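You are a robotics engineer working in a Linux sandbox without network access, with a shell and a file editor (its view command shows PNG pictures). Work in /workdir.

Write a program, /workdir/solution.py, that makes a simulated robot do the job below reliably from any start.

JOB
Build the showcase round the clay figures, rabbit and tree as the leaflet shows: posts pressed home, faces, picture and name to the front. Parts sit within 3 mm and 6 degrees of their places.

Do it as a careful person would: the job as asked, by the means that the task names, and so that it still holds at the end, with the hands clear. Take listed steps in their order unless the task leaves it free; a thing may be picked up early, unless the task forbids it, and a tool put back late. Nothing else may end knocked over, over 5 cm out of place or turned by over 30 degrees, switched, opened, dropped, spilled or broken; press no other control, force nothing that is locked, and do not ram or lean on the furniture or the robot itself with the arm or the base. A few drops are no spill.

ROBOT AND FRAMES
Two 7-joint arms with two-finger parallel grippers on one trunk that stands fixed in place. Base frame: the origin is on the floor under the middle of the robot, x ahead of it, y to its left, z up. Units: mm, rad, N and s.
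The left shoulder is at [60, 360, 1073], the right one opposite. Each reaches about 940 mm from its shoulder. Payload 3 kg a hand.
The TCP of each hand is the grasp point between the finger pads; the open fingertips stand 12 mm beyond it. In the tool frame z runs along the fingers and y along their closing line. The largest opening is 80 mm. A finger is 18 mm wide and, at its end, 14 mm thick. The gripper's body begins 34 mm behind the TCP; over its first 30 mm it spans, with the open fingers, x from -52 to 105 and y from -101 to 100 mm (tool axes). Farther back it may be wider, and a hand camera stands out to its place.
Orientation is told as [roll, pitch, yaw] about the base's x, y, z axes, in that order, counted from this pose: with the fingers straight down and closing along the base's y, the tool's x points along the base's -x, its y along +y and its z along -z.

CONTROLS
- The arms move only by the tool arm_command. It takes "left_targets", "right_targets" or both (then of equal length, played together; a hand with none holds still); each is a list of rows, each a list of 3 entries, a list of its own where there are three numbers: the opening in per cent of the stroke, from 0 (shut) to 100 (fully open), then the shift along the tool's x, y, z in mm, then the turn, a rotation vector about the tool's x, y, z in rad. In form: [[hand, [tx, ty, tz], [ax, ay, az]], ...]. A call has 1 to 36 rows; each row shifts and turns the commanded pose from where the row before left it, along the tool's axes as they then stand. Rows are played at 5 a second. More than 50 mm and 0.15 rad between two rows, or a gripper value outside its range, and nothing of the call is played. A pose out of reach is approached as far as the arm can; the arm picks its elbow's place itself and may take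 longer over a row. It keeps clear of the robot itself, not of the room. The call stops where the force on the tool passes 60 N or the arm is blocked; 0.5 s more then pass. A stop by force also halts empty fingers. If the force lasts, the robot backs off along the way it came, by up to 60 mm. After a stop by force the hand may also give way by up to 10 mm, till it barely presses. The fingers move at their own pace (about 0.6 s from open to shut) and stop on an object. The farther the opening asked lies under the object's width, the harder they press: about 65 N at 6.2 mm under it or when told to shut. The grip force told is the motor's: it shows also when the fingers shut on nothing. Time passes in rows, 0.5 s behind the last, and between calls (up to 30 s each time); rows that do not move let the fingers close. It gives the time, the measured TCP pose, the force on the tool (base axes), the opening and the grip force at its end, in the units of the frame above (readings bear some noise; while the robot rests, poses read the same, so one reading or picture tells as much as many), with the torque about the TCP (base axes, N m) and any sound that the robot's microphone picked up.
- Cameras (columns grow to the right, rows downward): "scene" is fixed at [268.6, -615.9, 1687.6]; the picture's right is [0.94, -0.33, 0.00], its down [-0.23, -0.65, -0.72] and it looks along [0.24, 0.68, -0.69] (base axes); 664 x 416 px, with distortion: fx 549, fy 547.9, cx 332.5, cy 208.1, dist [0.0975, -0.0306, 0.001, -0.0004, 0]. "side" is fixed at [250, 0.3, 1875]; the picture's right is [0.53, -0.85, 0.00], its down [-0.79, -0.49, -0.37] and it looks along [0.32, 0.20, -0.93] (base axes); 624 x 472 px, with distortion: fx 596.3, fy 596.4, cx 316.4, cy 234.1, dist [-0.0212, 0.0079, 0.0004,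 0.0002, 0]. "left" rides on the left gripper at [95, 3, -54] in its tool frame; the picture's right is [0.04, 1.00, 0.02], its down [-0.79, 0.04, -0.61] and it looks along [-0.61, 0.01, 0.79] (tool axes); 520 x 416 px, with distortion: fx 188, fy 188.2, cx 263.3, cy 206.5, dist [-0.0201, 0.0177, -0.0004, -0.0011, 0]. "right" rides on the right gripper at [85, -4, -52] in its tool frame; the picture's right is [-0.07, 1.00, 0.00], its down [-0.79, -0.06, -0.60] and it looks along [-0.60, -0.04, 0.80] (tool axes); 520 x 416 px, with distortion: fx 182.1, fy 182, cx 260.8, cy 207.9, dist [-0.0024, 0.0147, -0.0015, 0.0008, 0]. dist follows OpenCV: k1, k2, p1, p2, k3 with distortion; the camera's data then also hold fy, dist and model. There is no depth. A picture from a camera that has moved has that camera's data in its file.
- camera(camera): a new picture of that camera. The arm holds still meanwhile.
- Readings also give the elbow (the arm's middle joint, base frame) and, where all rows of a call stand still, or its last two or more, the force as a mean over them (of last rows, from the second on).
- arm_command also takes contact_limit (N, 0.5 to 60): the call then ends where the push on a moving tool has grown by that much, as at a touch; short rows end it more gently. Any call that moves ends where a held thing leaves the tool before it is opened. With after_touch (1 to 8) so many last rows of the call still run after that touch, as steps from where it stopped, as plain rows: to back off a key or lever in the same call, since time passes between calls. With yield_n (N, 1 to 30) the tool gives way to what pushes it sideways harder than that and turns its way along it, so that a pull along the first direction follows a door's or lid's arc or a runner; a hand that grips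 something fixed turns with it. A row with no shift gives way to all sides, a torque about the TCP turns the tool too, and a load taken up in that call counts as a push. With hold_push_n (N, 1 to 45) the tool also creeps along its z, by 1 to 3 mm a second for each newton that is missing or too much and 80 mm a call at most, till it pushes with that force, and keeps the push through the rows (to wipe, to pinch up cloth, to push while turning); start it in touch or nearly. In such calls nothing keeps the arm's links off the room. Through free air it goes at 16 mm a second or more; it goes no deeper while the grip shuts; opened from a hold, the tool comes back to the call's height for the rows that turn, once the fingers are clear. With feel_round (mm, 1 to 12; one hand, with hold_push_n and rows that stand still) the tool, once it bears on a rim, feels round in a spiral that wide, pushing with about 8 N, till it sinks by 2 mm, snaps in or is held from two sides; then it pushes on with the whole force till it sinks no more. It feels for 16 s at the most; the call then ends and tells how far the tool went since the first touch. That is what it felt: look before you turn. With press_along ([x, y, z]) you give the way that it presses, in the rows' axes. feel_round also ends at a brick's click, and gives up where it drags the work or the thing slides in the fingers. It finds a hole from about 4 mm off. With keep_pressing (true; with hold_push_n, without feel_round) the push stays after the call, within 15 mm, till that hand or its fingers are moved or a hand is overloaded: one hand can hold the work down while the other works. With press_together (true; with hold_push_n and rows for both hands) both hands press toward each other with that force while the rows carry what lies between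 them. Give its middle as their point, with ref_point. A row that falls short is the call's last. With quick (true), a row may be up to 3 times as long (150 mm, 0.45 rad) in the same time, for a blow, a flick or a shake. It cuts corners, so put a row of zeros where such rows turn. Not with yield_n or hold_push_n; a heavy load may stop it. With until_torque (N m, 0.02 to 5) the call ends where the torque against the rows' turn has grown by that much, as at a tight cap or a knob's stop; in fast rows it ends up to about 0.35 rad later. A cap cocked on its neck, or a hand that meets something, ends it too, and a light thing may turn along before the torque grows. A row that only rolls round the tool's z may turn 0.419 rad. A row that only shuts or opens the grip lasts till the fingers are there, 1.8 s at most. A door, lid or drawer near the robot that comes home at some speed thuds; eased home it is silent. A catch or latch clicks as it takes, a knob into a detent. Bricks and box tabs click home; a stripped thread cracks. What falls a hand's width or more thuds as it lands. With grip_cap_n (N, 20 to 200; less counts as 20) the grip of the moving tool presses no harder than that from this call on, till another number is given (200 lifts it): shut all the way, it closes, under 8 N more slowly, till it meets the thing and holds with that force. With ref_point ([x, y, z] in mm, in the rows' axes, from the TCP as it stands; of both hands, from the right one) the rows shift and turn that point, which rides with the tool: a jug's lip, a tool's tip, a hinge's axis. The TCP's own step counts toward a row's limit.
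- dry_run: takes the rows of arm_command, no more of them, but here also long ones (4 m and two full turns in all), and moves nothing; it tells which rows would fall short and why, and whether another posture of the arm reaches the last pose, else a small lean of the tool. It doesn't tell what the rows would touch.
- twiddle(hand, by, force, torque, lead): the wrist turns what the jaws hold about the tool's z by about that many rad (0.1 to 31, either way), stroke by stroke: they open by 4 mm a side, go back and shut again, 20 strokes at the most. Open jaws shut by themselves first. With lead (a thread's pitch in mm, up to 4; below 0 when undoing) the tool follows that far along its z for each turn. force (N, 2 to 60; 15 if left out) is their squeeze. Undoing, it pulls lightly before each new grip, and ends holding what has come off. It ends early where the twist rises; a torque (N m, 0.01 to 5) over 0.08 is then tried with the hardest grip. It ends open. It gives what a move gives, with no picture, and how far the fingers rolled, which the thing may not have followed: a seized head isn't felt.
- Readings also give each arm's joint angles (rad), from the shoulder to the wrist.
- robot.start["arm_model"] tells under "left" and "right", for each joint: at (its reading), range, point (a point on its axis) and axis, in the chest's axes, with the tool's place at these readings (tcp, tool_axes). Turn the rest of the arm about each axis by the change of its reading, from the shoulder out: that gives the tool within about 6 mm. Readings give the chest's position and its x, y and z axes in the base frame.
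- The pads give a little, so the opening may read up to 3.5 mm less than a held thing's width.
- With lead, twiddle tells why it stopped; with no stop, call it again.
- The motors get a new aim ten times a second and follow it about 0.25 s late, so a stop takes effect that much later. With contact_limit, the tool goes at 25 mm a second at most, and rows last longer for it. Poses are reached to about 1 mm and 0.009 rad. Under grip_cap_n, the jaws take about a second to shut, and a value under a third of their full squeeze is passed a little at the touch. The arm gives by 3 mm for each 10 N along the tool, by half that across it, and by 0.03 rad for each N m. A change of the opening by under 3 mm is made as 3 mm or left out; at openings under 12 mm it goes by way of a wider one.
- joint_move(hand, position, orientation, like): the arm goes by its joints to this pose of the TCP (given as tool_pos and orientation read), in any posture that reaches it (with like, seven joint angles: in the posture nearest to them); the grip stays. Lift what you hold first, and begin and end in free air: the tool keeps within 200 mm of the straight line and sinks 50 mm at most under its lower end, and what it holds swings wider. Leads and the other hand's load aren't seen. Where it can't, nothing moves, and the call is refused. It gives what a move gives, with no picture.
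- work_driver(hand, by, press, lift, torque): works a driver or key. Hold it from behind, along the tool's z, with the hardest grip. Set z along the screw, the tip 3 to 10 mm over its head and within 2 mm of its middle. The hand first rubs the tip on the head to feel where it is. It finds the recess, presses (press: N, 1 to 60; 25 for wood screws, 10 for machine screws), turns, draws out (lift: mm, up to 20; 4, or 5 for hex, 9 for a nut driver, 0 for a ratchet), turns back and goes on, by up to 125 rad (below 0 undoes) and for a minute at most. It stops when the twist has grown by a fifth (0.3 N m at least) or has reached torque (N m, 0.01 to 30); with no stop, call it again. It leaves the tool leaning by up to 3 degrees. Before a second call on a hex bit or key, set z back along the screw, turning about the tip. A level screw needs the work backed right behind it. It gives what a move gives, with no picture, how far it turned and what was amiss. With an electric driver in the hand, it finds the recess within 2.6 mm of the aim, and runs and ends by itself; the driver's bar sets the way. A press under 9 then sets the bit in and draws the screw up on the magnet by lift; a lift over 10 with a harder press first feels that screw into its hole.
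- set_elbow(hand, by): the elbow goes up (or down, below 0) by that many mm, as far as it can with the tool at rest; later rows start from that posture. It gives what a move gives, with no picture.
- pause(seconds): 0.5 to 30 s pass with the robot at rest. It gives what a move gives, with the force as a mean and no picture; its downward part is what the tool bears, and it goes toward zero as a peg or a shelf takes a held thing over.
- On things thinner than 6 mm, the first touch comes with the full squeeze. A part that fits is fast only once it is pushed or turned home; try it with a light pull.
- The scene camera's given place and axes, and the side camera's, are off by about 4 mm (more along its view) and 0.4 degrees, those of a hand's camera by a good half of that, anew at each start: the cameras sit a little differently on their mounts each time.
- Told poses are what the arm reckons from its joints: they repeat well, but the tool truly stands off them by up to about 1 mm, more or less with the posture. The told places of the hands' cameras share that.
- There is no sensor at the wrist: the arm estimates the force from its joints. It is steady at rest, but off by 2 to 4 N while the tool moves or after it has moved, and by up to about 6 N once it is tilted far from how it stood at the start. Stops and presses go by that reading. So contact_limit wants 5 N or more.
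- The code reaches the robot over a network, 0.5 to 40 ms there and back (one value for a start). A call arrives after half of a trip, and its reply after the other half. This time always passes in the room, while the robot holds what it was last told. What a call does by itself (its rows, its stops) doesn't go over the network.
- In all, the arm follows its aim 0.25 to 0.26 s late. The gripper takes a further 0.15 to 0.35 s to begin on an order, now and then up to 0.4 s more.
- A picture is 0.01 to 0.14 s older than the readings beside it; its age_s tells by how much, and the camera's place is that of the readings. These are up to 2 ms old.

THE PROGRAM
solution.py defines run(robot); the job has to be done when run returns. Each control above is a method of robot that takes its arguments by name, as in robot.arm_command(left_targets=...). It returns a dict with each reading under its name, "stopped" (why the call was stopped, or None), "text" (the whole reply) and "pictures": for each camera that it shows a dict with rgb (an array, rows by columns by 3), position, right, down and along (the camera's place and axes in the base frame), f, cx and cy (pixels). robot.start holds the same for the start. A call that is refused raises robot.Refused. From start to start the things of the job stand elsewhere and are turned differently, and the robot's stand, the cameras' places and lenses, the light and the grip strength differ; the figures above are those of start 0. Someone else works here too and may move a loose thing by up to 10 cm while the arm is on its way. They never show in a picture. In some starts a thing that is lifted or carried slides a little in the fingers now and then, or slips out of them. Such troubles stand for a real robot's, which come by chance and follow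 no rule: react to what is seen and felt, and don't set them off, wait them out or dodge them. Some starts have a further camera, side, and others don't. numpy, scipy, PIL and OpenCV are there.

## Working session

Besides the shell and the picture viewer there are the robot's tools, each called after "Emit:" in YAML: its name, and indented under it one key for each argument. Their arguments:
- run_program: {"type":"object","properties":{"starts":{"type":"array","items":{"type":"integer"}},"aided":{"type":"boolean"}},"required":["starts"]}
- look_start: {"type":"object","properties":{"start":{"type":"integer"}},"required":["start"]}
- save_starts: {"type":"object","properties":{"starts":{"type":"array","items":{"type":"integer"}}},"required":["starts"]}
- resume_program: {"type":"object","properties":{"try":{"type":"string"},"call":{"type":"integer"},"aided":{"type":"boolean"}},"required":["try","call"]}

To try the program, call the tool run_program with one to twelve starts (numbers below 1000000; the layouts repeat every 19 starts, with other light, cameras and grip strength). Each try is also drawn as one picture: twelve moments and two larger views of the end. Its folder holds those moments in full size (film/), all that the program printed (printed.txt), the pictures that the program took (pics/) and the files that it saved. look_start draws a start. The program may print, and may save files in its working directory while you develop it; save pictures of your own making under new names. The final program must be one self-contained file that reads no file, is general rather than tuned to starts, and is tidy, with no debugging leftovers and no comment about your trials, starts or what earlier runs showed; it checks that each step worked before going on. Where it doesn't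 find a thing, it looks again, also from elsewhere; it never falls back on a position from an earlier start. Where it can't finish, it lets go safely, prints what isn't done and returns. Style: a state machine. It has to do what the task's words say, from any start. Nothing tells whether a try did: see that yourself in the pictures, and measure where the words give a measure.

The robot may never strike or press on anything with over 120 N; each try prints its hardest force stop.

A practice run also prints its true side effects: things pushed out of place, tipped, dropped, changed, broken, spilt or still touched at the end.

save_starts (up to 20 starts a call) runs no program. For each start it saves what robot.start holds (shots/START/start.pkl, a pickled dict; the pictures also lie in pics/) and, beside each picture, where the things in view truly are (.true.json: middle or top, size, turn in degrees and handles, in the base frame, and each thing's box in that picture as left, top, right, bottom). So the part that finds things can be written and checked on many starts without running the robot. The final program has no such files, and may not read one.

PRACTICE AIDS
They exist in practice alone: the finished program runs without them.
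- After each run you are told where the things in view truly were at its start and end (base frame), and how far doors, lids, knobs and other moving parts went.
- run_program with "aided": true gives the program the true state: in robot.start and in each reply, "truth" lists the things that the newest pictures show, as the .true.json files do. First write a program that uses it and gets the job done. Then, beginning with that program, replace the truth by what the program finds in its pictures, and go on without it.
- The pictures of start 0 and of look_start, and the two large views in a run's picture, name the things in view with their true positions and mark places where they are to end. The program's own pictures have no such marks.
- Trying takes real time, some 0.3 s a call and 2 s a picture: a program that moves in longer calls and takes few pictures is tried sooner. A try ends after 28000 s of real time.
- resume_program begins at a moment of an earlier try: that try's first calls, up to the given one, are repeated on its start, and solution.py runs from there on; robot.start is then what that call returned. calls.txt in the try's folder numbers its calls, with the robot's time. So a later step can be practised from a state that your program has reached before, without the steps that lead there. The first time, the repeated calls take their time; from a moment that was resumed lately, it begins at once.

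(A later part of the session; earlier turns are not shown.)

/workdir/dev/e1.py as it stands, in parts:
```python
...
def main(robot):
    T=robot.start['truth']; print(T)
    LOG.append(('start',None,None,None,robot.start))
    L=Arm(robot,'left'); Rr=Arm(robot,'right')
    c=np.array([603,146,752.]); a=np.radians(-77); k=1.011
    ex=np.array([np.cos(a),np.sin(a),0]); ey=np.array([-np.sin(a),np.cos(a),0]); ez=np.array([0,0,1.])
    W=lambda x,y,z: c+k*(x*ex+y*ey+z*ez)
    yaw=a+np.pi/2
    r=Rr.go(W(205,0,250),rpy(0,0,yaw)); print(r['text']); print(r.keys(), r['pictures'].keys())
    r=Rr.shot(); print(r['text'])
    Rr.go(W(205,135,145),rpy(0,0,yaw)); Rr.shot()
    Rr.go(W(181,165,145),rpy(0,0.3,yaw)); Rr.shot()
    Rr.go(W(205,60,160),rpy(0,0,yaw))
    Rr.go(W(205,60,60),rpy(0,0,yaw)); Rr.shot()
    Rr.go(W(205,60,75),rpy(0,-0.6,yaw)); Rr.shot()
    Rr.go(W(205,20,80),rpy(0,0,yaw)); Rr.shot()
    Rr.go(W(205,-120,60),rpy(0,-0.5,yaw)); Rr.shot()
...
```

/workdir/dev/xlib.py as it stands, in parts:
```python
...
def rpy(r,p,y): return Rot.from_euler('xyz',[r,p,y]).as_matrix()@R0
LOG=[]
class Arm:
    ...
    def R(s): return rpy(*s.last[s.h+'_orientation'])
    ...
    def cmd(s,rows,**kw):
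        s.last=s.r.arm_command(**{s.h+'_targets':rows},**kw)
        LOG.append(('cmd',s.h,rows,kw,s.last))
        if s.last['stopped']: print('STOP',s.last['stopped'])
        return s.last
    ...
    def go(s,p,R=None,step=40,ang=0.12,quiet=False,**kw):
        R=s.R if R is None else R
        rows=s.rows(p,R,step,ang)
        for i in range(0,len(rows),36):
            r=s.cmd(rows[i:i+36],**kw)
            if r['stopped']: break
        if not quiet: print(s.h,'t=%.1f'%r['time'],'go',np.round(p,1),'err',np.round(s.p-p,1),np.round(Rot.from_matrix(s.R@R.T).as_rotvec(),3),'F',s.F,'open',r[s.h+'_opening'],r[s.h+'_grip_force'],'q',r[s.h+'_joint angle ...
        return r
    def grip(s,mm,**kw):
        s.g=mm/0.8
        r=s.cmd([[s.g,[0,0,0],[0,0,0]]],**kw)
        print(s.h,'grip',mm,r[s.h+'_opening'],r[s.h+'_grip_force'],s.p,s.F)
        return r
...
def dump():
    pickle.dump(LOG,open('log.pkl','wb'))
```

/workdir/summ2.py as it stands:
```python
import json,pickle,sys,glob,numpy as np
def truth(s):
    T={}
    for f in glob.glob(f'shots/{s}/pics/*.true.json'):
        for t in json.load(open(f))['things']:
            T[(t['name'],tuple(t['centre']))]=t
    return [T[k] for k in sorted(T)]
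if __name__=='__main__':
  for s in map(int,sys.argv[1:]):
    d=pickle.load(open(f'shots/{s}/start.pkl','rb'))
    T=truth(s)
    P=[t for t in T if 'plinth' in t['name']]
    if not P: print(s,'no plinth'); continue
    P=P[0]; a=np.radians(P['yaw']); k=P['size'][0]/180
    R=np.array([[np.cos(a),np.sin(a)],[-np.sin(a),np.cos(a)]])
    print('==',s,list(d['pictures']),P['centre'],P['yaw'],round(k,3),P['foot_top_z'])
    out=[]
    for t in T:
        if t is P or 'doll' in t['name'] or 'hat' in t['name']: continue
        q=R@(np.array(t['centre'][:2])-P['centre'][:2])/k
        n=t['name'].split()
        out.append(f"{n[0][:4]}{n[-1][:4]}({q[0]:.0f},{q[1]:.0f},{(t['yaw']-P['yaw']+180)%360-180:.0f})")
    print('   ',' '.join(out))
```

```bash
cd /workdir; python3 summ2.py 0 19 38 4 23 20 31 50 1000 5003 70001 123456 | cut -c1-420; python3 -c "import torch" ; pip list 2>/dev/null | head -50; which gcc g++
```

```text
== 0 ['scene', 'right', 'left', 'side'] [603.0, 146.0, 763.0] -77.0 1.011 [752.0, 774.0]
    goldplat(204,77,-180) greetree(-136,-70,144) groopost(134,137,83) groopost(181,136,-5) groopost(226,137,-180) groopost(272,137,-180) narrpane(-195,1,0) narrpane(-195,46,0) painback(-195,92,0) pinkfigu(-42,154,157) purpfigu(-182,-52,-49) showlid(202,-44,-82) whitrabb(-263,-71,-120) widepane(-196,137,0)
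== 19 ['scene', 'right', 'left', 'side'] [603.0, 146.0, 763.0] -77.0 1.011 [752.0, 774.0]
    goldplat(204,77,-180) greetree(-136,-70,144) groopost(134,137,83) groopost(181,136,-5) groopost(226,137,-180) groopost(272,137,-180) narrpane(-195,1,0) narrpane(-195,46,0) painback(-195,92,0) pinkfigu(-42,154,157) purpfigu(-182,-52,-49) showlid(202,-44,-82) showboar(5,30,0) whitrabb(-263,-71,-120) widepane(-196,137,0)
== 38 ['scene', 'right', 'left', 'side'] [603.0, 146.0, 763.0] -77.0 1.011 [752.0, 774.0]
    goldplat(204,77,-180) greetree(-136,-70,144) groopost(134,137,83) groopost(180,136,-5) groopost(226,137,-180) groopost(272,137,-180) narrpane(-195,1,0) narrpane(-195,46,0) painback(-196,91,0) pinkfigu(-42,154,157) purpfigu(-182,-53,-49) showlid(201,-43,-82) showboar(5,30,0) whitrabb(-263,-72,-119) widepane(-196,137,0)
== 4 ['scene', 'right', 'left', 'side'] [694.0, 123.0, 765.0] -88.0 0.933 [754.0, 775.0]
    goldplat(206,73,-180) greetree(-138,-78,-98) groopost(137,135,-180) groopost(183,134,-180) groopost(229,134,-3) groopost(275,133,-180) narrpane(-195,4,0) narrpane(-194,49,0) painback(-195,94,0) pinkfigu(-85,150,127) purpfigu(-236,-38,-67) showlid(223,-50,22) whitrabb(-186,-71,164) widepane(-195,139,0)
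== 23 ['scene', 'right', 'left', 'side'] [694.0, 123.0, 765.0] -88.0 0.933 [754.0, 775.0]
    goldplat(206,73,-180) greetree(-138,-78,-98) groopost(137,135,-180) groopost(183,134,-180) groopost(229,134,-3) groopost(275,133,-180) narrpane(-195,4,0) narrpane(-194,49,0) painback(-195,94,0) pinkfigu(-85,150,127) purpfigu(-236,-38,-67) showlid(223,-50,22) showboar(5,30,0) whitrabb(-186,-71,164) widepane(-195,139,0)
== 20 ['scene', 'right', 'left', 'side'] [538.0, 74.0, 772.0] -95.0 1.022 [761.0, 783.0]
    goldplat(205,76,-180) greetree(-124,-74,-147) groopost(274,137,95) groopost(228,137,-92) groopost(181,137,-180) groopost(135,137,-5) narrpane(-195,2,0) narrpane(-196,47,0) painback(-196,137,0) pinkfigu(-227,-61,-52) purpfigu(-188,-47,172) showlid(207,-52,149) showboar(5,30,0) whitrabb(-60,143,23) widepane(-196,92,0)
== 31 ['scene', 'right', 'left', 'side'] [701.0, -142.0, 766.0] -100.0 0.95 [756.0, 777.0]
    goldplat(206,74,-180) greetree(-129,-49,-105) groopost(275,134,-180) groopost(229,134,-180) groopost(183,135,-180) groopost(136,135,-2) narrpane(-195,4,0) narrpane(-195,49,0) painback(-194,95,0) pinkfigu(-73,115,95) purpfigu(-194,-45,-88) showlid(222,-42,20) whitrabb(-239,-73,-9) widepane(-195,140,0)
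== 50 ['scene', 'right', 'left', 'side'] [701.0, -142.0, 766.0] -100.0 0.95 [756.0, 777.0]
    goldplat(206,74,-180) greetree(-129,-49,-105) groopost(275,134,-180) groopost(229,134,-180) groopost(183,135,-180) groopost(136,135,-2) narrpane(-195,4,0) narrpane(-195,49,0) painback(-194,95,0) pinkfigu(-73,115,95) purpfigu(-194,-45,-88) showlid(222,-42,20) showboar(5,30,0) whitrabb(-239,-73,-9) widepane(-195,140,0)
== 1000 ['scene', 'right', 'left', 'side'] [701.0, -142.0, 766.0] -100.0 0.95 [756.0, 777.0]
    goldplat(206,74,-180) greetree(-129,-49,-105) groopost(275,134,-180) groopost(229,134,-180) groopost(183,135,-180) groopost(137,134,-2) narrpane(-195,4,0) narrpane(-195,49,0) painback(-194,95,0) pinkfigu(-73,115,95) purpfigu(-194,-45,-88) showlid(223,-42,20) showboar(5,30,0) whitrabb(-239,-73,-9) widepane(-195,140,0)
== 5003 ['scene', 'right', 'left', 'side'] [678.0, -23.0, 766.0] -91.0 1.017 [754.0, 777.0]
    goldplat(206,73,-180) greetree(-125,-59,-100) groopost(274,134,-180) groopost(228,134,-180) groopost(183,134,96) groopost(136,134,-180) narrpane(-195,4,0) narrpane(-195,50,0) painback(-194,139,0) pinkfigu(-246,-74,-110) purpfigu(-179,-48,102) showlid(219,-36,-22) showboar(5,31,0) whitrabb(-91,153,127) widepane(-194,94,0)
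70001 no plinth
== 123456 ['scene', 'right', 'left', 'side'] [551.0, -28.0, 765.0] -100.0 0.933 [755.0, 775.0]
    goldplat(205,75,-180) greetree(-138,-70,-122) groopost(273,136,91) groopost(227,136,-180) groopost(181,135,-180) groopost(135,136,-91) narrpane(-196,-1,0) narrpane(-195,47,0) painback(-196,136,0) pinkfigu(-81,116,-53) purpfigu(-262,-68,-135) showlid(239,-42,77) showboar(4,30,0) whitrabb(-212,-68,-179) widepane(-196,92,0)Traceback (most recent call last):
  File "<string>", line 1, in <module>
    import torch
ModuleNotFoundError: No module named 'torch'
which: no gcc in (/usr/local/sbin:/usr/local/bin:/usr/sbin:/usr/bin:/sbin:/bin)
which: no g++ in (/usr/local/sbin:/usr/local/bin:/usr/sbin:/usr/bin:/sbin:/bin)
```

```bash
cd /workdir; cat > dev/vlib.py <<'E'
import numpy as np, cv2, pickle, json, glob, sys
sys.path.insert(0,'/workdir')
from scipy.spatial.transform import Rotation as Rot
def proj(c,P):
    P=np.asarray(P,float); R=np.array([c['right'],c['down'],c['along']]); q=(P-c['position'])@R.T
    x=q[...,0]/q[...,2]; y=q[...,1]/q[...,2]; k1,k2,p1,p2,k3=c['dist']; r=x*x+y*y; g=1+k1*r+k2*r*r+k3*r**3
    return np.stack([c['f']*(x*g+2*p1*x*y+p2*(r+2*x*x))+c['cx'],c['fy']*(y*g+p1*(r+2*y*y)+2*p2*x*y)+c['cy']],-1)
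def rect(c,O,U,V,nu,nv):
    u,v=np.meshgrid(np.arange(nu),np.arange(nv)); P=np.array(O)+u[...,None]*np.array(U)+v[...,None]*np.array(V)
    m=proj(c,P).astype(np.float32); return cv2.remap(c['rgb'],m[...,0],m[...,1],cv2.INTER_CUBIC)
def save(f,im): cv2.imwrite(f,np.ascontiguousarray(im[...,::-1]) if im.ndim==3 else im)
def tile(ims,cols):
    h=max(i.shape[0] for i in ims); w=max(i.shape[1] for i in ims); W=np.zeros((h*((len(ims)+cols-1)//cols),w*cols,3),np.uint8)
    for n,i in enumerate(ims):
        if i.ndim==2: i=np.dstack([i]*3)
        W[h*(n//cols):h*(n//cols)+i.shape[0],w*(n%cols):w*(n%cols)+i.shape[1]]=i
    return W
def truth(s):
    T={}
    for f in glob.glob(f'/workdir/shots/{s}/pics/*.true.json'):
        for t in json.load(open(f))['things']: T[(t['name'],tuple(t['centre']))]=t
    return [T[k] for k in sorted(T)]
def frame(s):
    """board frame from truth: centre(x,y,z board top), yaw, scale"""
    T=truth(s); g=lambda n:[t for t in T if n in t['name']]
    P=g('plinth')
    if P: P=P[0]; return np.array([*P['centre'][:2],P['foot_top_z'][0]]),np.radians(P['yaw']),P['size'][0]/180
    b=g('backdrop')[0]; a=np.radians(b['yaw']); k=g('lid')[0]['size'][0]/170
    m=np.mean([t['centre'][:2] for t in g('post')],0); ex=np.array([np.cos(a),np.sin(a)]); ey=np.array([-ex[1],ex[0]])
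    return np.array([*(m-k*(204.5*ex+135*ey)),g('tree')[0]['foot_top_z'][0]]),a,k
E
python3 - <<'E'
import sys; sys.path.insert(0,'dev')
from vlib import *
import os
ims=[]
for s in sorted(map(int,os.listdir('shots'))):
    d=pickle.load(open(f'shots/{s}/start.pkl','rb')); c,a,k=frame(s)
    ex=np.array([np.cos(a),np.sin(a),0]); ey=np.array([-ex[1],ex[0],0]); up=ey*0.45+np.array([0,0,0.893])
    O=c+ex*(68-230)+ey*(155*k+40)+np.array([0,0,-12])+up*310
    im=rect(d['pictures']['side'],O,ex*1.2,-up*1.2,384,130).copy()
    cv2.putText(im,str(s),(300,15),0,0.5,(255,0,0),1); ims.append(im)
save('v/a.png',tile(ims,4))
E
```

```text
(no output)
```

View /workdir/v/a.png

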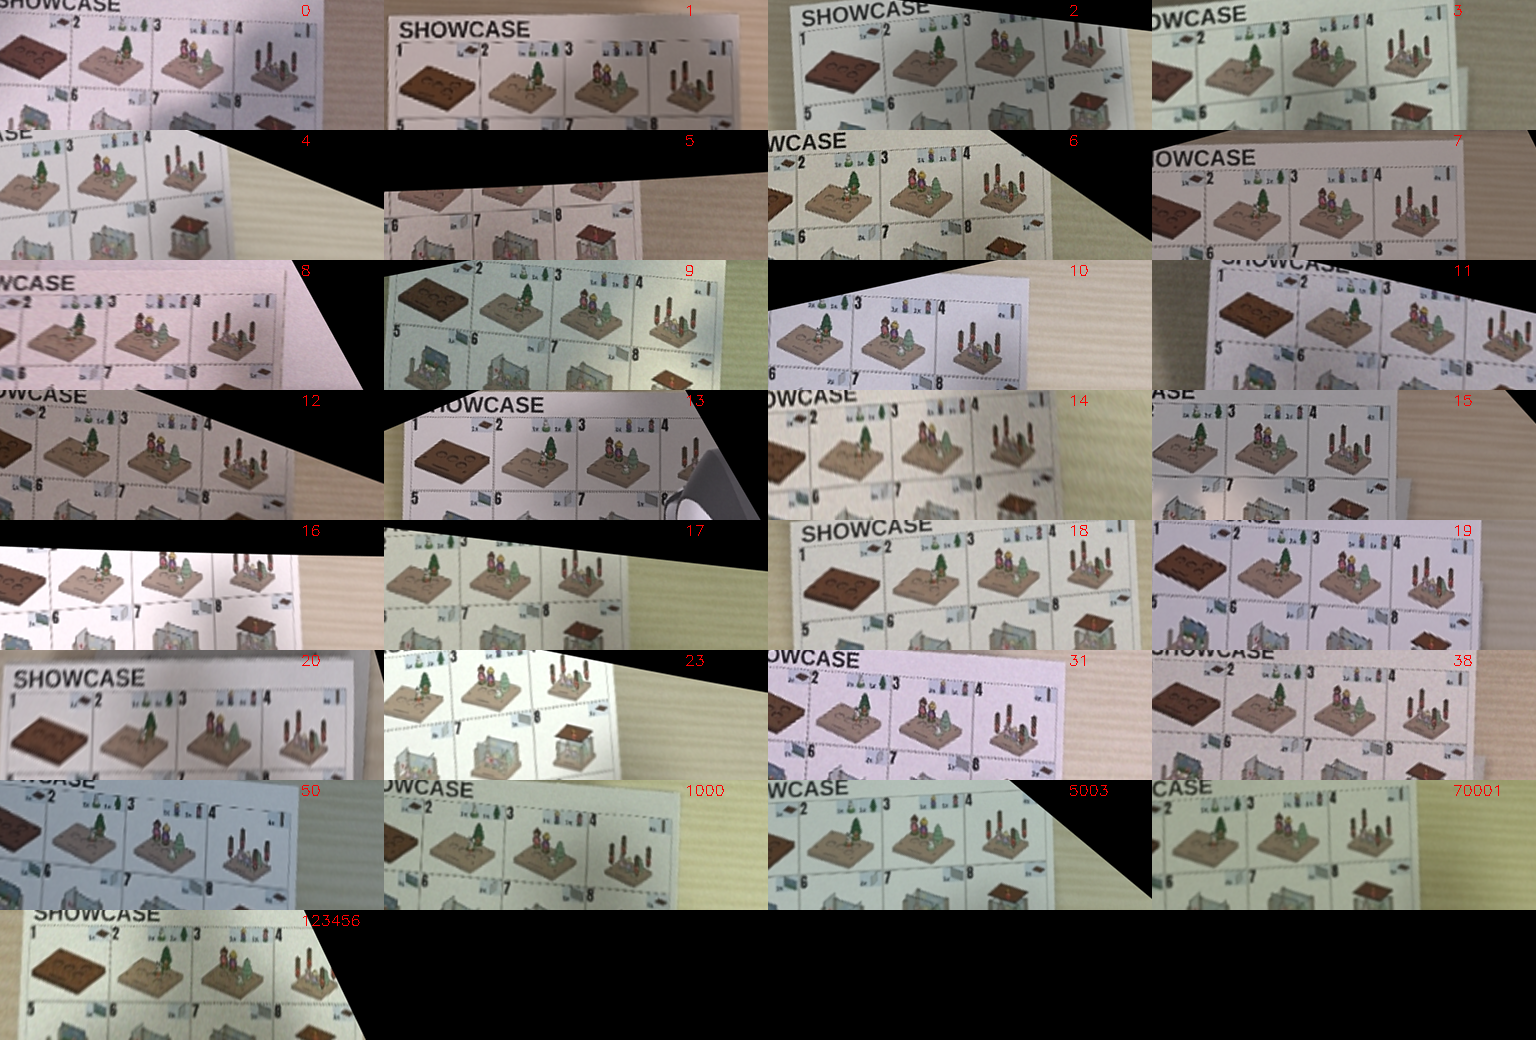

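```bash
cd /workdir; python3 - <<'E' > dev/frames.py
import sys; sys.path.insert(0,'dev')
from vlib import *
F={}
for s in range(19):
    c,a,k=frame({1:20,12:31}.get(s,s)); F[s]=(np.round(c,1).tolist(),round(float(a),4),round(k,4))
print('FRAMES=',F)
print('''
def getframe(robot):
    t=[t for t in robot.start['truth'] if 'backdrop' in t['name']][0]
    def d(f):
        c,a,k=f; return abs(a-np.radians(t['yaw']))*1000+abs((t['centre'][0]-c[0])*np.cos(a)+(t['centre'][1]-c[1])*np.sin(a)+195*k)+abs(t['foot_top_z'][0]-3-c[2])*5
    c,a,k=min(FRAMES.values(),key=d); return np.array(c),a,k
''')
E
cat > dev/e2.py <<'E'
def run(robot):
    try: main(robot)
    finally: dump()
def main(robot):
    T=robot.start['truth']
    LOG.append(('start',None,None,None,robot.start))
    L=Arm(robot,'left'); Rr=Arm(robot,'right')
    c,a,k=getframe(robot)
    ex=np.array([np.cos(a),np.sin(a),0]); ey=np.array([-np.sin(a),np.cos(a),0]); ez=np.array([0,0,1.])
    W=lambda x,y,z: c+k*(x*ex+y*ey+z*ez)
    yaw=a+np.pi/2
    L.go([400,450,1050],rpy(0,0,0)); Rr.go([400,-450,1050],rpy(0,0,0))
    def shot(A,tag):
        p,R=A.p,A.R
        A.last=robot.pause(seconds=0.5)
        print('   settle',np.round(A.p-p,2),np.round(Rot.from_matrix(A.R@R.T).as_rotvec(),4))
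        A.shot(tag)
    for A,sg in((Rr,1),(L,-1)):
        A.go(W(0,20,200),rpy(0,0,yaw)); shot(A,'plinth')
        A.go(W(0,30,110),rpy(0,0,yaw)); shot(A,'plinth')
        for i,y in enumerate((-0.9,0,0.8,1.57,2.4,3.14)):
            R=rpy(0,0,yaw+sg*y)
            A.go(W(0,0,70)-R[:,0]*15,R); shot(A,'plinth')
        A.go(W(0,0,140),rpy(0,0,yaw))
        for g in (40,16,4,0):
            A.grip(g); shot(A,'fingers')
        A.grip(80)
        if sg==1:
            for st in ([0.2,0,0],[0.2,0,0],[0.2,0,0],[0.2,0,0],[0,0,0],[0,0,0],[-0.5,0,0],[-0.5,0,0],[0,0.3,0],[0,0.3,0],[0,0.3,0],[0,-1,0],[0,0,2],[0,0,2],[0,0,-2]):
                p,R=A.p,A.R; r=A.cmd([[100,st,[0,0,0]]]); print(st,np.round(R.T@(A.p-p),2),np.round(Rot.from_matrix(R.T@A.R).as_rotvec(),4),r['time'],A.F)
            for st in ([0.003,0,0],[0.003,0,0],[0.003,0,0],[0,0.003,0],[0,0.003,0],[0,0.003,0],[0,0,0.003],[0,0,0.003],[0,0,0.003],[0,0,-0.006],[0,0,-0.006]):
                p,R=A.p,A.R; r=A.cmd([[100,[0,0,0],st]]); print(st,np.round(R.T@(A.p-p),2),np.round(Rot.from_matrix(R.T@A.R).as_rotvec(),4),r['time'],A.F)
            A.go(W(0,0,160))
            lid=np.array([t for t in T if 'lid' in t['name']][0]['centre'])
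            for y in (-0.8,0.3,1.57,3.0):
                A.go(lid+[0,0,100 if y<1 else 125],rpy(0,0,yaw+y)); shot(A,'lid')
            A.go(W(205,40,150),rpy(0,0,yaw+3.14)); shot(A,'plate')
            A.go(W(205,-20,125),rpy(0,0,yaw+3.14))
            A.go(W(205,0,150),rpy(0,0,yaw+1.57))
            A.go(W(215,110,145),rpy(0,0,yaw+1.9)); shot(A,'posts')
            A.go(W(250,130,145),rpy(0,0,yaw+1.0)); shot(A,'posts')
            A.go(W(250,130,145),rpy(0,0,yaw)); shot(A,'posts')
            A.go(W(160,130,145),rpy(0,0,yaw)); shot(A,'posts')
            A.go(W(205,70,140),rpy(0,0,yaw)); 
            A.go(W(205,70,100),rpy(0,0,yaw)); shot(A,'posts')
            A.go(W(205,70,200),rpy(0,0,yaw)); 
        else:
            A.go(W(-195,60,140),rpy(0,0,yaw)); shot(A,'panes')
            A.go(W(-195,130,130),rpy(0,0,yaw)); shot(A,'panes')
            A.go(W(-195,70,130),rpy(0,0,yaw-1.57)); shot(A,'panes')
            A.go(W(-195,70,130),rpy(0,0,yaw+1.2)); shot(A,'panes')
            for n in('pink','purple','rabbit'):
                t=[t for t in T if n in t['name']][0]; p=np.array(t['centre']); p[2]=W(0,0,122)[2]
                for y in (1.0,0,-1.1,-2.2):
                    A.go(p,rpy(0,0,yaw+y)); shot(A,n)
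            A.go(A.p+[0,0,60])
        A.go([400,-450*sg,1050],rpy(0,0,0))
E
cat dev/xlib.py dev/frames.py dev/e2.py > solution.py
```

```text
(no output)
```

Emit:
run_program:
  starts: [10,1,17]
  aided: true

```text
start 10: the program ran to its end; ended at 210 s after 190 calls; force stops 0; side effects: none; picture: runs/004_start10/film.png
truly, at the start (base frame, mm): pink clay figure middle [672.0, 56.0, 796.0], turned 91.0 degrees; purple clay figure middle [494.0, 266.0, 796.0], turned 16.0 degrees; green clay tree middle [473.0, 129.0, 798.0], turned 73.0 degrees; white clay rabbit middle [498.0, 185.0, 781.0], turned 118.0 degrees; painted blue backdrop middle [686.0, 199.0, 808.0], turned -91.0 degrees; wide clear pane middle [641.0, 200.0, 808.0], turned -91.0 degrees; narrow clear pane middle [596.0, 200.0, 808.0], turned -91.0 degrees; narrow clear pane middle [551.0, 201.0, 808.0], turned -91.0 degrees; showcase lid middle [514.0, -203.0, 779.0], turned -115.0 degrees; gold name plate middle [619.0, -199.0, 772.0], turned 89.0 degrees; grooved corner post middle [679.0, -130.0, 819.0], turned -176.0 degrees; grooved corner post middle [679.0, -176.0, 819.0], turned 89.0 degrees; grooved corner post middle [678.0, -222.0, 819.0], turned -87.0 degrees; grooved corner post middle [678.0, -268.0, 819.0], turned 89.0 degrees; oblong showcase plinth middle [546.0, 6.0, 767.0], turned -91.0 degrees; showcase work board middle [576.0, 1.0, 758.0], turned -91.0 degrees
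truly, at the end (base frame, mm): pink clay figure middle [672.0, 56.0, 796.0], turned 91.0 degrees; purple clay figure middle [494.0, 266.0, 796.0], turned 16.0 degrees; green clay tree middle [473.0, 129.0, 798.0], turned 73.0 degrees; white clay rabbit middle [498.0, 185.0, 781.0], turned 118.0 degrees; painted blue backdrop middle [686.0, 199.0, 808.0], turned -91.0 degrees; wide clear pane middle [641.0, 200.0, 808.0], turned -91.0 degrees; narrow clear pane middle [596.0, 200.0, 808.0], turned -91.0 degrees; narrow clear pane middle [551.0, 201.0, 808.0], turned -91.0 degrees; showcase lid middle [514.0, -203.0, 779.0], turned -115.0 degrees; gold name plate middle [619.0, -199.0, 772.0], turned 89.0 degrees; grooved corner post middle [679.0, -130.0, 819.0], turned -176.0 degrees; grooved corner post middle [679.0, -176.0, 819.0], turned 89.0 degrees; grooved corner post middle [678.0, -222.0, 819.0], turned -87.0 degrees; grooved corner post middle [678.0, -268.0, 819.0], turned 89.0 degrees; apple doll arm middle [666.0, 421.0, 766.0], turned -91.0 degrees; pink doll bodice middle [679.0, 498.0, 769.0], turned -91.0 degrees
.655, -0.258, 0.869, 0.592]
   settle [-0.1 -0.3  0.3] [-0.    -0.001  0.002]
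left t=169.1 go [672.  56. 878.] err [0.7 0.5 0.1] [-0.001 -0.     0.   ] F [ 0.3 -0.1  0.2] open 80.0 0.1 q [0.033, 0.707, 0.506, 1.649, -0.414, 0.894, -0.419]
   settle [-0.3 -0.3 -0.2] [ 0.      0.0022 -0.002 ]
left t=172.6 go [672.  56. 878.] err [0.3 0.3 0.1] [ 0.001 -0.005 -0.003] F [ 1.6  0.  -0.2] open 80.0 0.0 q [-0.115, 0.777, 0.696, 1.641, -0.593, 0.942, -1.421]
   settle [-0.2 -0.2 -0.2] [-0.0008  0.0006  0.005 ]
left t=178.7 go [494. 266. 878.] err [ 30.6 -34.9  -0.7] [-0.003  0.001  0.518] F [ 1.3  0.1 -1.4] open 80.0 0.1 q [-1.201, 1.607, 1.606, 2.337, -1.569, 1.618, -3.648]
   settle [-0.4 -0.5 -0.5] [0.0053 0.0036 0.002 ]
left t=180.4 go [494. 266. 878.] err [ 30.2 -35.4  -1.1] [5.00e-03 1.00e-03 1.52e+00] F [ 1.1  0.4 -0.9] open 80.0 0.0 q [-1.196, 1.602, 1.606, 2.335, -1.567, 1.62, -3.641]
   settle [-0.1  0.  -0.1] [0. 0. 0.]
left t=182.1 go [494. 266. 878.] err [ 30.1 -35.4  -1.2] [ 6.00e-03 -2.00e-03  2.62e+00] F [ 1.2  0.4 -0.9] open 80.0 0.0 q [-1.196, 1.602, 1.606, 2.335, -1.567, 1.62, -3.641]
   settle [0. 0. 0.] [0. 0. 0.]
left t=188.1 go [494. 266. 878.] err [ 0.   0.1 -0.3] [-0.001 -0.005 -0.003] F [ 1.6 -2.   0. ] open 80.0 0.0 q [-1.36, 1.278, 1.55, 2.468, -1.405, 1.326, -1.134]
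   settle [ 0.1 -0.3  0.5] [-0.0014 -0.0002 -0.004 ]
left t=194.2 go [498. 185. 878.] err [-0.3 10.5  1. ] [0.    0.    0.419] F [ 0.5  0.1 -0.2] open 80.0 0.1 q [-1.147, 1.567, 1.602, 2.384, -1.546, 1.59, -3.644]
   settle [-0.1  0.   0.1] [0.    0.    0.003]
left t=195.9 go [498. 185. 878.] err [-1.1 10.4  0.8] [0.    0.    1.422] F [ 0.1  0.8 -0.5] open 80.0 0.2 q [-1.141, 1.716, 1.637, 2.386, -1.623, 1.721, -3.641]
   settle [-0.2 -0.2  0.1] [0. 0. 0.]
left t=197.6 go [498. 185. 878.] err [-2.1  9.   1. ] [0.    0.    2.513] F [0.9 0.8 0.1] open 80.0 0.0 q [-1.14, 1.688, 1.63, 2.388, -1.607, 1.698, -3.646]
   settle [0. 0. 0.] [0. 0. 0.]
left t=203.8 go [498. 185. 878.] err [0.2 0.1 1.2] [ 0.004 -0.003  0.007] F [ 2.3  0.5 -1.3] open 80.0 0.1 q [-1.115, 1.304, 1.539, 2.375, -1.408, 1.361, -0.972]
   settle [-0.1 -0.1  0. ] [ 0.    -0.    -0.005]
left t=205.7 go [498.1 185.  939.2] err [-0.1  0.2 -0.5] [ 0.    -0.     0.002] F [ 1.  -0.8 -0.6] open 80.0 0.0 q [-1.145, 1.272, 1.681, 2.361, -1.288, 1.438, -0.998]
left t=210.0 go [ 400  450 1050] err [ 0.8 -0.5 -0.2] [ 0.002 -0.    -0.003] F [ 2.7 -1.9 -2. ] open 80.0 0.0 q [-2.155, 1.243, 2.131, 2.609, -0.934, 1.55, 0.538]

start 1: the program ran to its end; ended at 199 s after 190 calls; force stops 0; side effects: none; picture: runs/004_start1/film.png
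truly, at the start (base frame, mm): pink clay figure middle [496.0, 311.0, 801.0], turned -147.0 degrees; purple clay figure middle [507.0, 270.0, 801.0], turned 77.0 degrees; green clay tree middle [474.0, 207.0, 804.0], turned 118.0 degrees; white clay rabbit middle [689.0, 122.0, 786.0], turned -72.0 degrees; painted blue backdrop middle [695.0, 261.0, 814.0], turned -95.0 degrees; wide clear pane middle [649.0, 265.0, 814.0], turned -95.0 degrees; narrow clear pane middle [603.0, 269.0, 814.0], turned -95.0 degrees; narrow clear pane middle [557.0, 272.0, 814.0], turned -95.0 degrees; showcase lid middle [467.0, -132.0, 784.0], turned 54.0 degrees; gold name plate middle [597.0, -142.0, 777.0], turned 85.0 degrees; grooved corner post middle [665.0, -76.0, 825.0], turned -100.0 degrees; grooved corner post middle [661.0, -123.0, 825.0], turned 85.0 degrees; grooved corner post middle [657.0, -170.0, 825.0], turned 173.0 degrees; grooved corner post middle [653.0, -217.0, 825.0], turned 0.0 degrees; apple doll arm middle [685.0, 475.0, 770.0], turned -95.0 degrees; red hat flower middle [758.0, 418.0, 766.0], turned -95.0 degrees
truly, at the end (base frame, mm): pink clay figure middle [496.0, 311.0, 801.0], turned -147.0 degrees; purple clay figure middle [507.0, 270.0, 801.0], turned 77.0 degrees; green clay tree middle [474.0, 207.0, 804.0], turned 118.0 degrees; white clay rabbit middle [689.0, 122.0, 786.0], turned -72.0 degrees; painted blue backdrop middle [695.0, 261.0, 814.0], turned -95.0 degrees; wide clear pane middle [649.0, 265.0, 814.0], turned -95.0 degrees; narrow clear pane middle [603.0, 269.0, 814.0], turned -95.0 degrees; narrow clear pane middle [557.0, 272.0, 814.0], turned -95.0 degrees; showcase lid middle [467.0, -132.0, 784.0], turned 54.0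 degrees; gold name plate middle [597.0, -142.0, 777.0], turned 85.0 degrees; grooved corner post middle [665.0, -76.0, 825.0], turned -100.0 degrees; grooved corner post middle [661.0, -123.0, 825.0], turned 85.0 degrees; grooved corner post middle [657.0, -170.0, 825.0], turned 173.0 degrees; grooved corner post middle [653.0, -217.0, 825.0], turned 0.0 degrees; teal t-shirt middle [674.0, -435.0, 770.0], its own corners (two of the hem, then the upper outer ends) [[622.0, -454.0, 751.0], [679.0, -429.0, 750.0], [702.0, -499.0, 749.0], [640.0, -316.0, 750.0]], the middle of its top edge [722.0, -403.0, 750.0], 22% lying open; apple doll arm middle [685.0, 475.0, 770.0], turned -95.0 degrees
9.9 0.0 q [-0.761, 1.599, 1.597, 2.105, -1.58, 1.606, -3.644]
   settle [0. 0. 0.] [0. 0. 0.]
left t=156.1 go [496.  311.  885.7] err [  36.2 -234.1  -13.4] [2.000e-03 3.000e-03 2.482e+00] F [ 1.2 -0.7  0.1] open 79.9 0.2 q [-0.761, 1.599, 1.597, 2.105, -1.58, 1.606, -3.644]
   settle [0. 0. 0.] [0. 0. 0.]
left t=162.3 go [496.  311.  885.7] err [-0.9 -0.1  0.6] [ 0.001 -0.006  0.008] F [ 2.1 -1.3  0.1] open 79.9 0.0 q [-1.482, 1.265, 1.574, 2.487, -1.384, 1.332, -1.295]
   settle [ 0.  -0.1  0. ] [ 0.0013  0.0015 -0.004 ]
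left t=168.2 go [507.  270.  885.7] err [-2.7  8.5  0.5] [-0.001  0.003  0.658] F [ 0.7 -0.8 -0.7] open 79.9 0.1 q [-1.356, 1.719, 1.653, 2.433, -1.602, 1.735, -3.644]
   settle [-0.1  0.  -0.1] [0. 0. 0.]
left t=170.0 go [507.  270.  885.7] err [-2.8  8.5  0.4] [0.    0.003 1.658] F [ 0.8 -0.6 -0.7] open 79.9 0.1 q [-1.354, 1.717, 1.653, 2.433, -1.602, 1.735, -3.643]
   settle [0. 0. 0.] [0. 0. 0.]
left t=171.8 go [507.  270.  885.7] err [-2.8  8.5  0.4] [2.000e-03 3.000e-03 2.758e+00] F [ 0.8 -0.6 -0.9] open 79.9 0.0 q [-1.354, 1.717, 1.653, 2.433, -1.602, 1.735, -3.643]
   settle [0. 0. 0.] [0. 0. 0.]
left t=177.7 go [507.  270.  885.7] err [-0.3  0.3  0.6] [-0.002  0.001  0.007] F [ 1.7 -0.4 -2.6] open 79.9 0.0 q [-1.346, 1.349, 1.578, 2.424, -1.417, 1.407, -1.213]
   settle [0.  0.  0.1] [ 0.    -0.    -0.003]
left t=183.5 go [689.  122.  885.7] err [-40.5  31.7  -0.4] [0.005 0.001 0.67 ] F [ 2.4 -2.1 -1.2] open 79.9 0.1 q [-0.773, 1.581, 1.618, 1.826, -1.569, 1.623, -3.648]
   settle [0.3 0.1 0.3] [0.001 0.    0.002]
left t=185.3 go [689.  122.  885.7] err [-40.2  31.8  -0.1] [ 0.005 -0.003  1.672] F [ 2.2 -1.9 -0.8] open 79.9 0.1 q [-0.771, 1.58, 1.618, 1.824, -1.569, 1.623, -3.646]
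   settle [0. 0. 0.] [0. 0. 0.]
left t=187.1 go [689.  122.  885.7] err [-40.2  31.8  -0.1] [ 0.004 -0.006  2.772] F [ 2.2 -1.9 -0.8] open 79.9 0.0 q [-0.771, 1.58, 1.618, 1.824, -1.569, 1.623, -3.646]
   settle [0. 0. 0.] [0. 0. 0.]
left t=192.9 go [689.  122.  885.7] err [ 0.  -0.2 -0.2] [ 0.002 -0.002  0.008] F [ 1.7 -1.6 -0.5] open 79.9 0.0 q [-0.611, 1.408, 1.482, 1.621, -1.415, 1.477, -1.285]
   settle [0.2 0.  0.1] [-0.    -0.    -0.004]
left t=194.9 go [689.2 121.8 945.6] err [-0.3  0.4  0.8] [0. 0. 0.] F [ 2.  -0.3 -1.4] open 79.9 0.0 q [-0.613, 1.344, 1.557, 1.6, -1.347, 1.552, -1.3]
left t=199.4 go [ 400  450 1050] err [0.5 0.1 0.1] [-0.004 -0.002 -0.   ] F [ 2.2 -2.1 -0.2] open 79.9 0.0 q [-2.098, 1.337, 2.114, 2.599, -0.984, 1.628, 0.586]

start 17: the program ran to its end; ended at 204 s after 190 calls; force stops 0; side effects: none; picture: runs/004_start17/film.png
truly, at the start (base frame, mm): pink clay figure middle [678.0, 204.0, 784.0], turned -22.0 degrees; purple clay figure middle [474.0, 278.0, 784.0], turned -163.0 degrees; green clay tree middle [494.0, 232.0, 786.0], turned -89.0 degrees; white clay rabbit middle [504.0, 341.0, 769.0], turned 93.0 degrees; painted blue backdrop middle [681.0, 324.0, 796.0], turned -83.0 degrees; wide clear pane middle [637.0, 319.0, 796.0], turned -83.0 degrees; narrow clear pane middle [592.0, 314.0, 796.0], turned -83.0 degrees; narrow clear pane middle [548.0, 309.0, 796.0], turned -83.0 degrees; showcase lid middle [558.0, -116.0, 767.0], turned 114.0 degrees; gold name plate middle [680.0, -63.0, 757.0], turned 100.0 degrees; grooved corner post middle [717.0, -3.0, 807.0], turned 97.0 degrees; grooved corner post middle [723.0, -49.0, 807.0], turned -89.0 degrees; grooved corner post middle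 [728.0, -94.0, 807.0], turned 97.0 degrees; grooved corner post middle [733.0, -140.0, 807.0], turned 179.0 degrees; red hat flower middle [714.0, 504.0, 750.0], turned -83.0 degrees; apple doll arm middle [634.0, 544.0, 753.0], turned -83.0 degrees
truly, at the end (base frame, mm): pink clay figure middle [678.0, 204.0, 784.0], turned -22.0 degrees; purple clay figure middle [474.0, 278.0, 784.0], turned -163.0 degrees; green clay tree middle [494.0, 232.0, 786.0], turned -89.0 degrees; white clay rabbit middle [504.0, 341.0, 769.0], turned 93.0 degrees; painted blue backdrop middle [681.0, 324.0, 796.0], turned -83.0 degrees; wide clear pane middle [637.0, 319.0, 796.0], turned -83.0 degrees; narrow clear pane middle [592.0, 314.0, 796.0], turned -83.0 degrees; narrow clear pane middle [548.0, 309.0, 796.0], turned -83.0 degrees; showcase lid middle [558.0, -116.0, 767.0], turned 114.0 degrees; gold name plate middle [680.0, -63.0, 757.0], turned 100.0 degrees; grooved corner post middle [717.0, -3.0, 807.0], turned 97.0 degrees; grooved corner post middle [723.0, -49.0, 807.0], turned -89.0 degrees; grooved corner post middle [728.0, -94.0, 807.0], turned 97.0 degrees; grooved corner post middle [733.0, -140.0, 807.0], turned 179.0 degrees; red hat flower middle [714.0, 504.0, 750.0], turned -83.0 degrees; yellow doll collar middle [712.0, 566.0, 748.0], turned -83.0 degrees
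 1.566, 1.546, 2.075, -1.576, 1.553, -3.644]
   settle [0. 0. 0.] [0. 0. 0.]
left t=160.1 go [678. 204. 866.] err [-116.9  -88.6  -10.4] [ 0.005 -0.003  2.367] F [-0.4 -1.1  2.5] open 79.5 0.0 q [-0.826, 1.566, 1.546, 2.077, -1.576, 1.553, -3.644]
   settle [0. 0. 0.] [0. 0. 0.]
left t=166.5 go [678. 204. 866.] err [ 0.2  0.1 -1.5] [-0.001  0.006 -0.001] F [-2.  -1.4  1.5] open 79.5 0.1 q [-0.815, 1.384, 1.44, 1.772, -1.407, 1.412, -1.15]
   settle [-0.2  0.1  0. ] [ 0.0017 -0.001  -0.003 ]
left t=172.7 go [474. 278. 866.] err [26.9 -9.6 -0.9] [-0.002 -0.009  0.426] F [-0.6  0.3  1. ] open 79.5 0.0 q [-1.349, 1.45, 1.545, 2.445, -1.52, 1.457, -3.643]
   settle [ 0.2 -0.1  0.1] [0.    0.002 0.002]
left t=174.5 go [474. 278. 866.] err [28.  -8.9 -0.6] [-0.007 -0.007  1.428] F [-1.7 -0.9  1.1] open 79.5 0.1 q [-1.349, 1.463, 1.546, 2.443, -1.527, 1.468, -3.643]
   settle [-0.1 -0.1  0. ] [0. 0. 0.]
left t=176.3 go [474. 278. 866.] err [27.8 -7.3 -0.7] [-1.200e-02 -1.000e-03  2.528e+00] F [-1.4 -0.5  1.4] open 79.5 0.2 q [-1.353, 1.463, 1.546, 2.443, -1.527, 1.468, -3.644]
   settle [ 0.  -0.1  0. ] [0. 0. 0.]
left t=182.5 go [474. 278. 866.] err [-0.1  0.  -1. ] [0.004 0.003 0.006] F [ 0.6 -0.5  1.7] open 79.5 0.0 q [-1.424, 1.391, 1.545, 2.527, -1.487, 1.414, -0.977]
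   settle [ 0.1 -0.1  0. ] [-0.0009  0.0005 -0.005 ]
left t=188.5 go [504. 341. 866.] err [ -4.5 -10.5  -0.4] [ 0.003 -0.006  0.552] F [-2.1 -0.6  2.2] open 79.5 0.1 q [-1.51, 1.452, 1.55, 2.475, -1.52, 1.464, -3.648]
   settle [ 0.1 -0.2  0. ] [-0.    -0.     0.001]
left t=190.3 go [504. 341. 866.] err [-3.8 -9.7 -0.6] [ 0.    -0.007  1.553] F [-2.4 -0.4  2.2] open 79.5 0.0 q [-1.508, 1.452, 1.548, 2.473, -1.52, 1.463, -3.648]
   settle [ 0.  -0.1  0. ] [0. 0. 0.]
left t=192.2 go [504. 341. 866.] err [-4.  -8.4 -0.7] [-0.005 -0.005  2.653] F [-1.3 -1.4  2.2] open 79.5 0.0 q [-1.513, 1.45, 1.548, 2.473, -1.52, 1.463, -3.649]
   settle [ 0.  -0.1  0. ] [ 0.002   0.0002 -0.    ]
left t=198.2 go [504. 341. 866.] err [ 0.3 -0.2 -0.8] [0.003 0.001 0.012] F [-1.7 -0.6  1.6] open 79.5 0.1 q [-1.513, 1.292, 1.518, 2.459, -1.433, 1.325, -1.143]
   settle [0.  0.1 0. ] [-0.    -0.    -0.004]
left t=200.2 go [504.3 340.9 925.2] err [-0.4  0.3  0.6] [0. 0. 0.] F [-1.1 -0.3  2.2] open 79.5 0.0 q [-1.552, 1.276, 1.676, 2.454, -1.304, 1.412, -1.173]
left t=204.3 go [ 400  450 1050] err [-0.2  0.  -0.3] [ 0.    -0.003  0.   ] F [-0.5 -1.9  2. ] open 79.5 0.1 q [-2.224, 1.162, 2.154, 2.623, -0.88, 1.471, 0.489]
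```

```bash
cd /workdir; cut -c1-220 runs/004_start10/printed.txt | sed -n 3,62p; grep -n "^left" runs/004_start10/printed.txt | sed -n 2,11p | cut -c1-220
```

```text
right t=9.0 go [566.    5.7 956. ] err [ 0.2 -1.4  1.5] [-0.003 -0.002 -0.004] F [0.7 0.6 1.2] open 80.0 0.0 q [0.365, 0.361, 0.279, 1.902, -0.131, 0.895, 0.731]
   settle [0. 0. 0.] [0. 0. 0.]
right t=11.9 go [576.    5.5 866. ] err [-0.7  1.4  0.4] [0.003 0.002 0.005] F [-1.   1.5 -0.2] open 80.0 0.0 q [0.386, 0.534, 0.246, 1.897, -0.18, 0.731, 0.745]
   settle [ 0.1 -0.1  0. ] [0. 0. 0.]
right t=15.7 go [555.1  -5.9 826. ] err [-0.  0. -1.] [ 0.001 -0.002  0.001] F [0.8 0.1 1.3] open 80.0 0.1 q [0.559, 0.545, 0.061, 1.991, -0.056, 0.604, 1.573]
   settle [0.  0.  0.1] [0. 0. 0.]
right t=18.9 go [561.    5.7 826. ] err [ 0.2 -0.2  0. ] [-0.002 -0.002 -0.002] F [ 2.   0.  -0.3] open 80.0 0.0 q [0.412, 0.583, 0.223, 1.939, -0.209, 0.642, 0.787]
   settle [-0.1  0.1  0. ] [ 0.     0.001 -0.003]
right t=21.8 go [556.6  16.6 826. ] err [ 0.3 -0.1 -0.7] [0.002 0.005 0.004] F [ 0.3  0.3 -0.4] open 80.0 0.1 q [0.284, 0.618, 0.375, 1.918, -0.34, 0.67, 0.08]
   settle [0.2 0.1 0.2] [-0.     0.    -0.005]
right t=24.7 go [546.3  21.  826. ] err [-0.5 -0.1  1.1] [ 0.003 -0.003  0.004] F [ 2.2 -0.3  1.9] open 80.0 0.0 q [0.169, 0.635, 0.511, 1.941, -0.478, 0.681, -0.583]
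   settle [-0.1  0.  -0.1] [-0.    -0.    -0.004]
right t=27.6 go [535.1  16.3 826. ] err [-0.   0.5 -0.7] [-0.005 -0.005  0.003] F [0.9 1.5 0. ] open 80.0 0.0 q [0.021, 0.679, 0.668, 1.965, -0.644, 0.719, -1.3]
   settle [0.2 0.1 0.1] [ 0.     0.    -0.004]
right t=30.5 go [531.    6.3 826. ] err [-0.2 -0.8  0.4] [0.    0.003 0.005] F [0.4 0.6 0.8] open 80.0 0.1 q [-0.113, 0.719, 0.796, 1.993, -0.754, 0.756, -1.986]
   settle [0.2 0.  0.1] [-0.    -0.    -0.004]
right t=37.5 go [546.   6. 896.] err [-0.7  0.4  1.2] [ 0.005 -0.004 -0.001] F [1.5 0.7 0.4] open 80.0 0.1 q [0.321, 0.424, 0.339, 1.998, -0.201, 0.745, 0.798]
right grip 40 40.0 0.0 [545.3   6.5 897.1] [0.9 0.9 0.7]
   settle [0. 0. 0.] [-0.001  0.    -0.   ]
right grip 16 16.1 0.0 [545.3   6.5 897.1] [0.9 1.  0.5]
   settle [0. 0. 0.] [0. 0. 0.]
right grip 4 4.0 0.0 [545.3   6.5 897.1] [1.  0.9 0.4]
   settle [0. 0. 0.] [0. 0. 0.]
right grip 0 0.0 34.7 [545.3   6.5 897.1] [0.9 1.1 0.7]
   settle [0. 0. 0.] [0. 0. 0.]
right grip 80 80.0 0.0 [545.3   6.5 897.1] [0.9 1.1 0.6]
[0.2, 0, 0] [0. 0. 0.] [0. 0. 0.] 48.3 [1.  1.  0.5]
[0.2, 0, 0] [0. 0. 0.] [0. 0. 0.] 49.0 [0.9 1.1 0.6]
[0.2, 0, 0] [0. 0. 0.] [0. 0. 0.] 49.7 [1.1 1.3 0.4]
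[0.2, 0, 0] [0. 0. 0.] [0. 0. 0.] 50.4 [0.9 1.  0.5]
[0, 0, 0] [0. 0. 0.] [0. 0. 0.] 51.1 [0.8 1.  0.6]
[0, 0, 0] [0. 0. 0.] [0. 0. 0.] 51.8 [0.8 1.1 0.5]
[-0.5, 0, 0] [0. 0. 0.] [0. 0. 0.] 52.5 [0.9 1.1 0.6]
[-0.5, 0, 0] [0. 0. 0.] [0. 0. 0.] 53.2 [0.9 1.  0.6]
[0, 0.3, 0] [0. 0. 0.] [0. 0. 0.] 53.9 [0.9 1.1 0.5]
[0, 0.3, 0] [-1.    0.02 -0.3 ] [0. 0. 0.] 54.6 [1.3 1.1 0.5]
[0, 0.3, 0] [-0.08  1.1   0.11] [0. 0. 0.] 55.5 [ 1.1  0.9 -0.2]
[0, -1, 0] [ 0.17 -1.5   0.29] [0. 0. 0.] 56.2 [0.8 0.7 0.7]
[0, 0, 2] [-0.09 -0.11  2.1 ] [ 0.001  0.    -0.   ] 56.9 [0.8 0.9 0.2]
[0, 0, 2] [0.31 0.19 2.3 ] [0. 0. 0.] 57.6 [1.2 0.5 0.6]
[0, 0, -2] [-0.11  0.11 -2.3 ] [-0.001 -0.     0.   ] 58.3 [ 1.4 -0.1 -0.4]
[0.003, 0, 0] [ 0.1 -0.   0.2] [ 0.001  0.    -0.   ] 59.0 [ 1.5  0.  -0.2]
[0.003, 0, 0] [-0.2  0.1  0.2] [ 0.009  0.007 -0.001] 59.7 [ 1.   0.8 -1.8]
[0.003, 0, 0] [ 0.1 -0.  -0.2] [0. 0. 0.] 60.4 [ 1.   1.1 -1.6]
[0, 0.003, 0] [0. 0. 0.] [0. 0. 0.] 61.1 [ 1.   1.  -1.7]
[0, 0.003, 0] [0. 0. 0.] [0. 0. 0.] 61.8 [ 0.9  1.  -1.6]
[0, 0.003, 0] [0. 0. 0.] [0. 0. 0.] 62.5 [ 1.   0.9 -1.6]
[0, 0, 0.003] [0. 0. 0.] [0. 0. 0.] 63.2 [ 0.9  0.9 -1.6]
[0, 0, 0.003] [ 0.1 -0.  -0.1] [0.002 0.006 0.006] 63.9 [ 0.1  0.8 -1.3]
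[0, 0, 0.003] [0. 0. 0.] [0. 0. 0.] 64.6 [ 0.1  0.9 -1.5]
[0, 0, -0.006] [0. 0. 0.] [0. 0. 0.] 65.3 [ 0.1  1.  -1.6]
[0, 0, -0.006] [ 0.   0.1 -0. ] [ 0.0001 -0.0001 -0.009 ] 66.0 [ 0.7  0.9 -0.9]
right t=66.7 go [546.   6. 916.] err [ 0.  -0.5 -0.3] [0. 0. 0.] F [ 1.7  1.3 -0.4] open 80.0 0.1 q [0.316, 0.398, 0.346, 1.977, -0.182, 0.808, 0.78]
right t=68.6 go [ 514. -203.  879.] err [0.1 0.3 0.6] [-0.    -0.003 -0.009] F [-0.2  1.2 -0.1] open 80.0 0.1 q [0.173, 0.14, 0.157, 2.468, -0.045, 0.534, 1.192]
   settle [ 0.   0.4 -0.1] [-0.0028  0.0015  0.004 ]
right t=72.2 go [ 514. -203.  879.] err [-0.4 -0.4 -1.4] [ 0.001 -0.002  0.009] F [ 0.  -0.4  0.5] open 80.0 0.1 q [0.07, 0.147, 0.255, 2.47, -0.073, 0.531, 0.094]
   settle [ 0.  -0.1  0.5] [-0.     0.    -0.004]
right t=75.9 go [ 514. -203.  904.] err [ 0.1 -0.3  1.3] [ 0.002 -0.     0.   ] F [1.9 0.7 0.7] open 80.0 0.1 q [-0.028, 0.082, 0.356, 2.463, -0.047, 0.602, -1.189]
   settle [-0.1  0.  -0.2] [-0.     0.    -0.002]
right t=79.8 go [ 514. -203.  904.] err [ 0.  -0.2 -0.3] [0.    0.002 0.003] F [ 0.8 -0.4  0.4] open 80.0 0.0 q [-0.103, 0.091, 0.431, 2.459, -0.066, 0.604, -2.606]
81:left t=107.8 go [566.    5.7 956. ] err [-0.5  0.8 -0.7] [ 0.002 -0.003  0.003] F [ 1.4 -0.8  0.1] open 80.0 0.1 q [0.34, 0.344, 0.29, 1.934, -0.131, 0.88, 0.682]
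83:left t=110.7 go [576.    5.5 866. ] err [-0.5 -0.8  0.1] [ 0.     0.005 -0.006] F [1.  0.6 0.6] open 80.0 0.0 q [0.363, 0.52, 0.253, 1.92, -0.185, 0.728, 0.7]
85:left t=113.8 go [555.5  17.6 826. ] err [-0.2 -0.6 -0.6] [-0.003 -0.004  0.002] F [ 1.5 -0.5  1.2] open 80.0 0.1 q [0.538, 0.529, 0.068, 2.019, -0.059, 0.588, 1.529]
87:left t=117.0 go [561.    5.7 826. ] err [-0.2 -0.   0.9] [-0.    -0.002 -0.002] F [ 1.  -0.3 -0.3] open 80.0 0.1 q [0.386, 0.565, 0.234, 1.969, -0.213, 0.628, 0.737]
89:left t=119.9 go [556.3  -4.9 826. ] err [0.5 0.1 0.1] [0.002 0.002 0.002] F [ 1.2  1.8 -0.8] open 80.0 0.1 q [0.265, 0.6, 0.377, 1.948, -0.349, 0.66, 0.045]
91:left t=122.8 go [545.8  -9.  826. ] err [ 0.1  0.7 -0.1] [ 0.005  0.002 -0.005] F [ 2.3 -0.3 -0.4] open 80.0 0.0 q [0.145, 0.625, 0.517, 1.963, -0.482, 0.681, -0.628]
93:left t=125.7 go [534.8  -3.9 826. ] err [-1.2 -0.3  0. ] [-0.003  0.    -0.009] F [ 0.7 -0.7 -0.6] open 80.0 0.0 q [-0.017, 0.661, 0.684, 2.002, -0.642, 0.702, -1.354]
95:left t=128.7 go [531.    6.2 826. ] err [ 0.3 -0.6 -0.3] [-0.003 -0.005 -0.002] F [ 0.6 -1.1  0.2] open 80.0 0.0 q [-0.141, 0.705, 0.798, 2.025, -0.766, 0.731, -2.019]
97:left t=135.6 go [546.   6. 896.] err [-0.1 -0.1  0.4] [-0.002  0.004  0.001] F [ 1.2 -0.1 -0.8] open 80.0 0.2 q [0.288, 0.412, 0.353, 2.019, -0.201, 0.745, 0.747]
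98:left grip 40 40.0 0.1 [546.3   5.9 896.1] [ 1.1 -0.3 -0.3]
```

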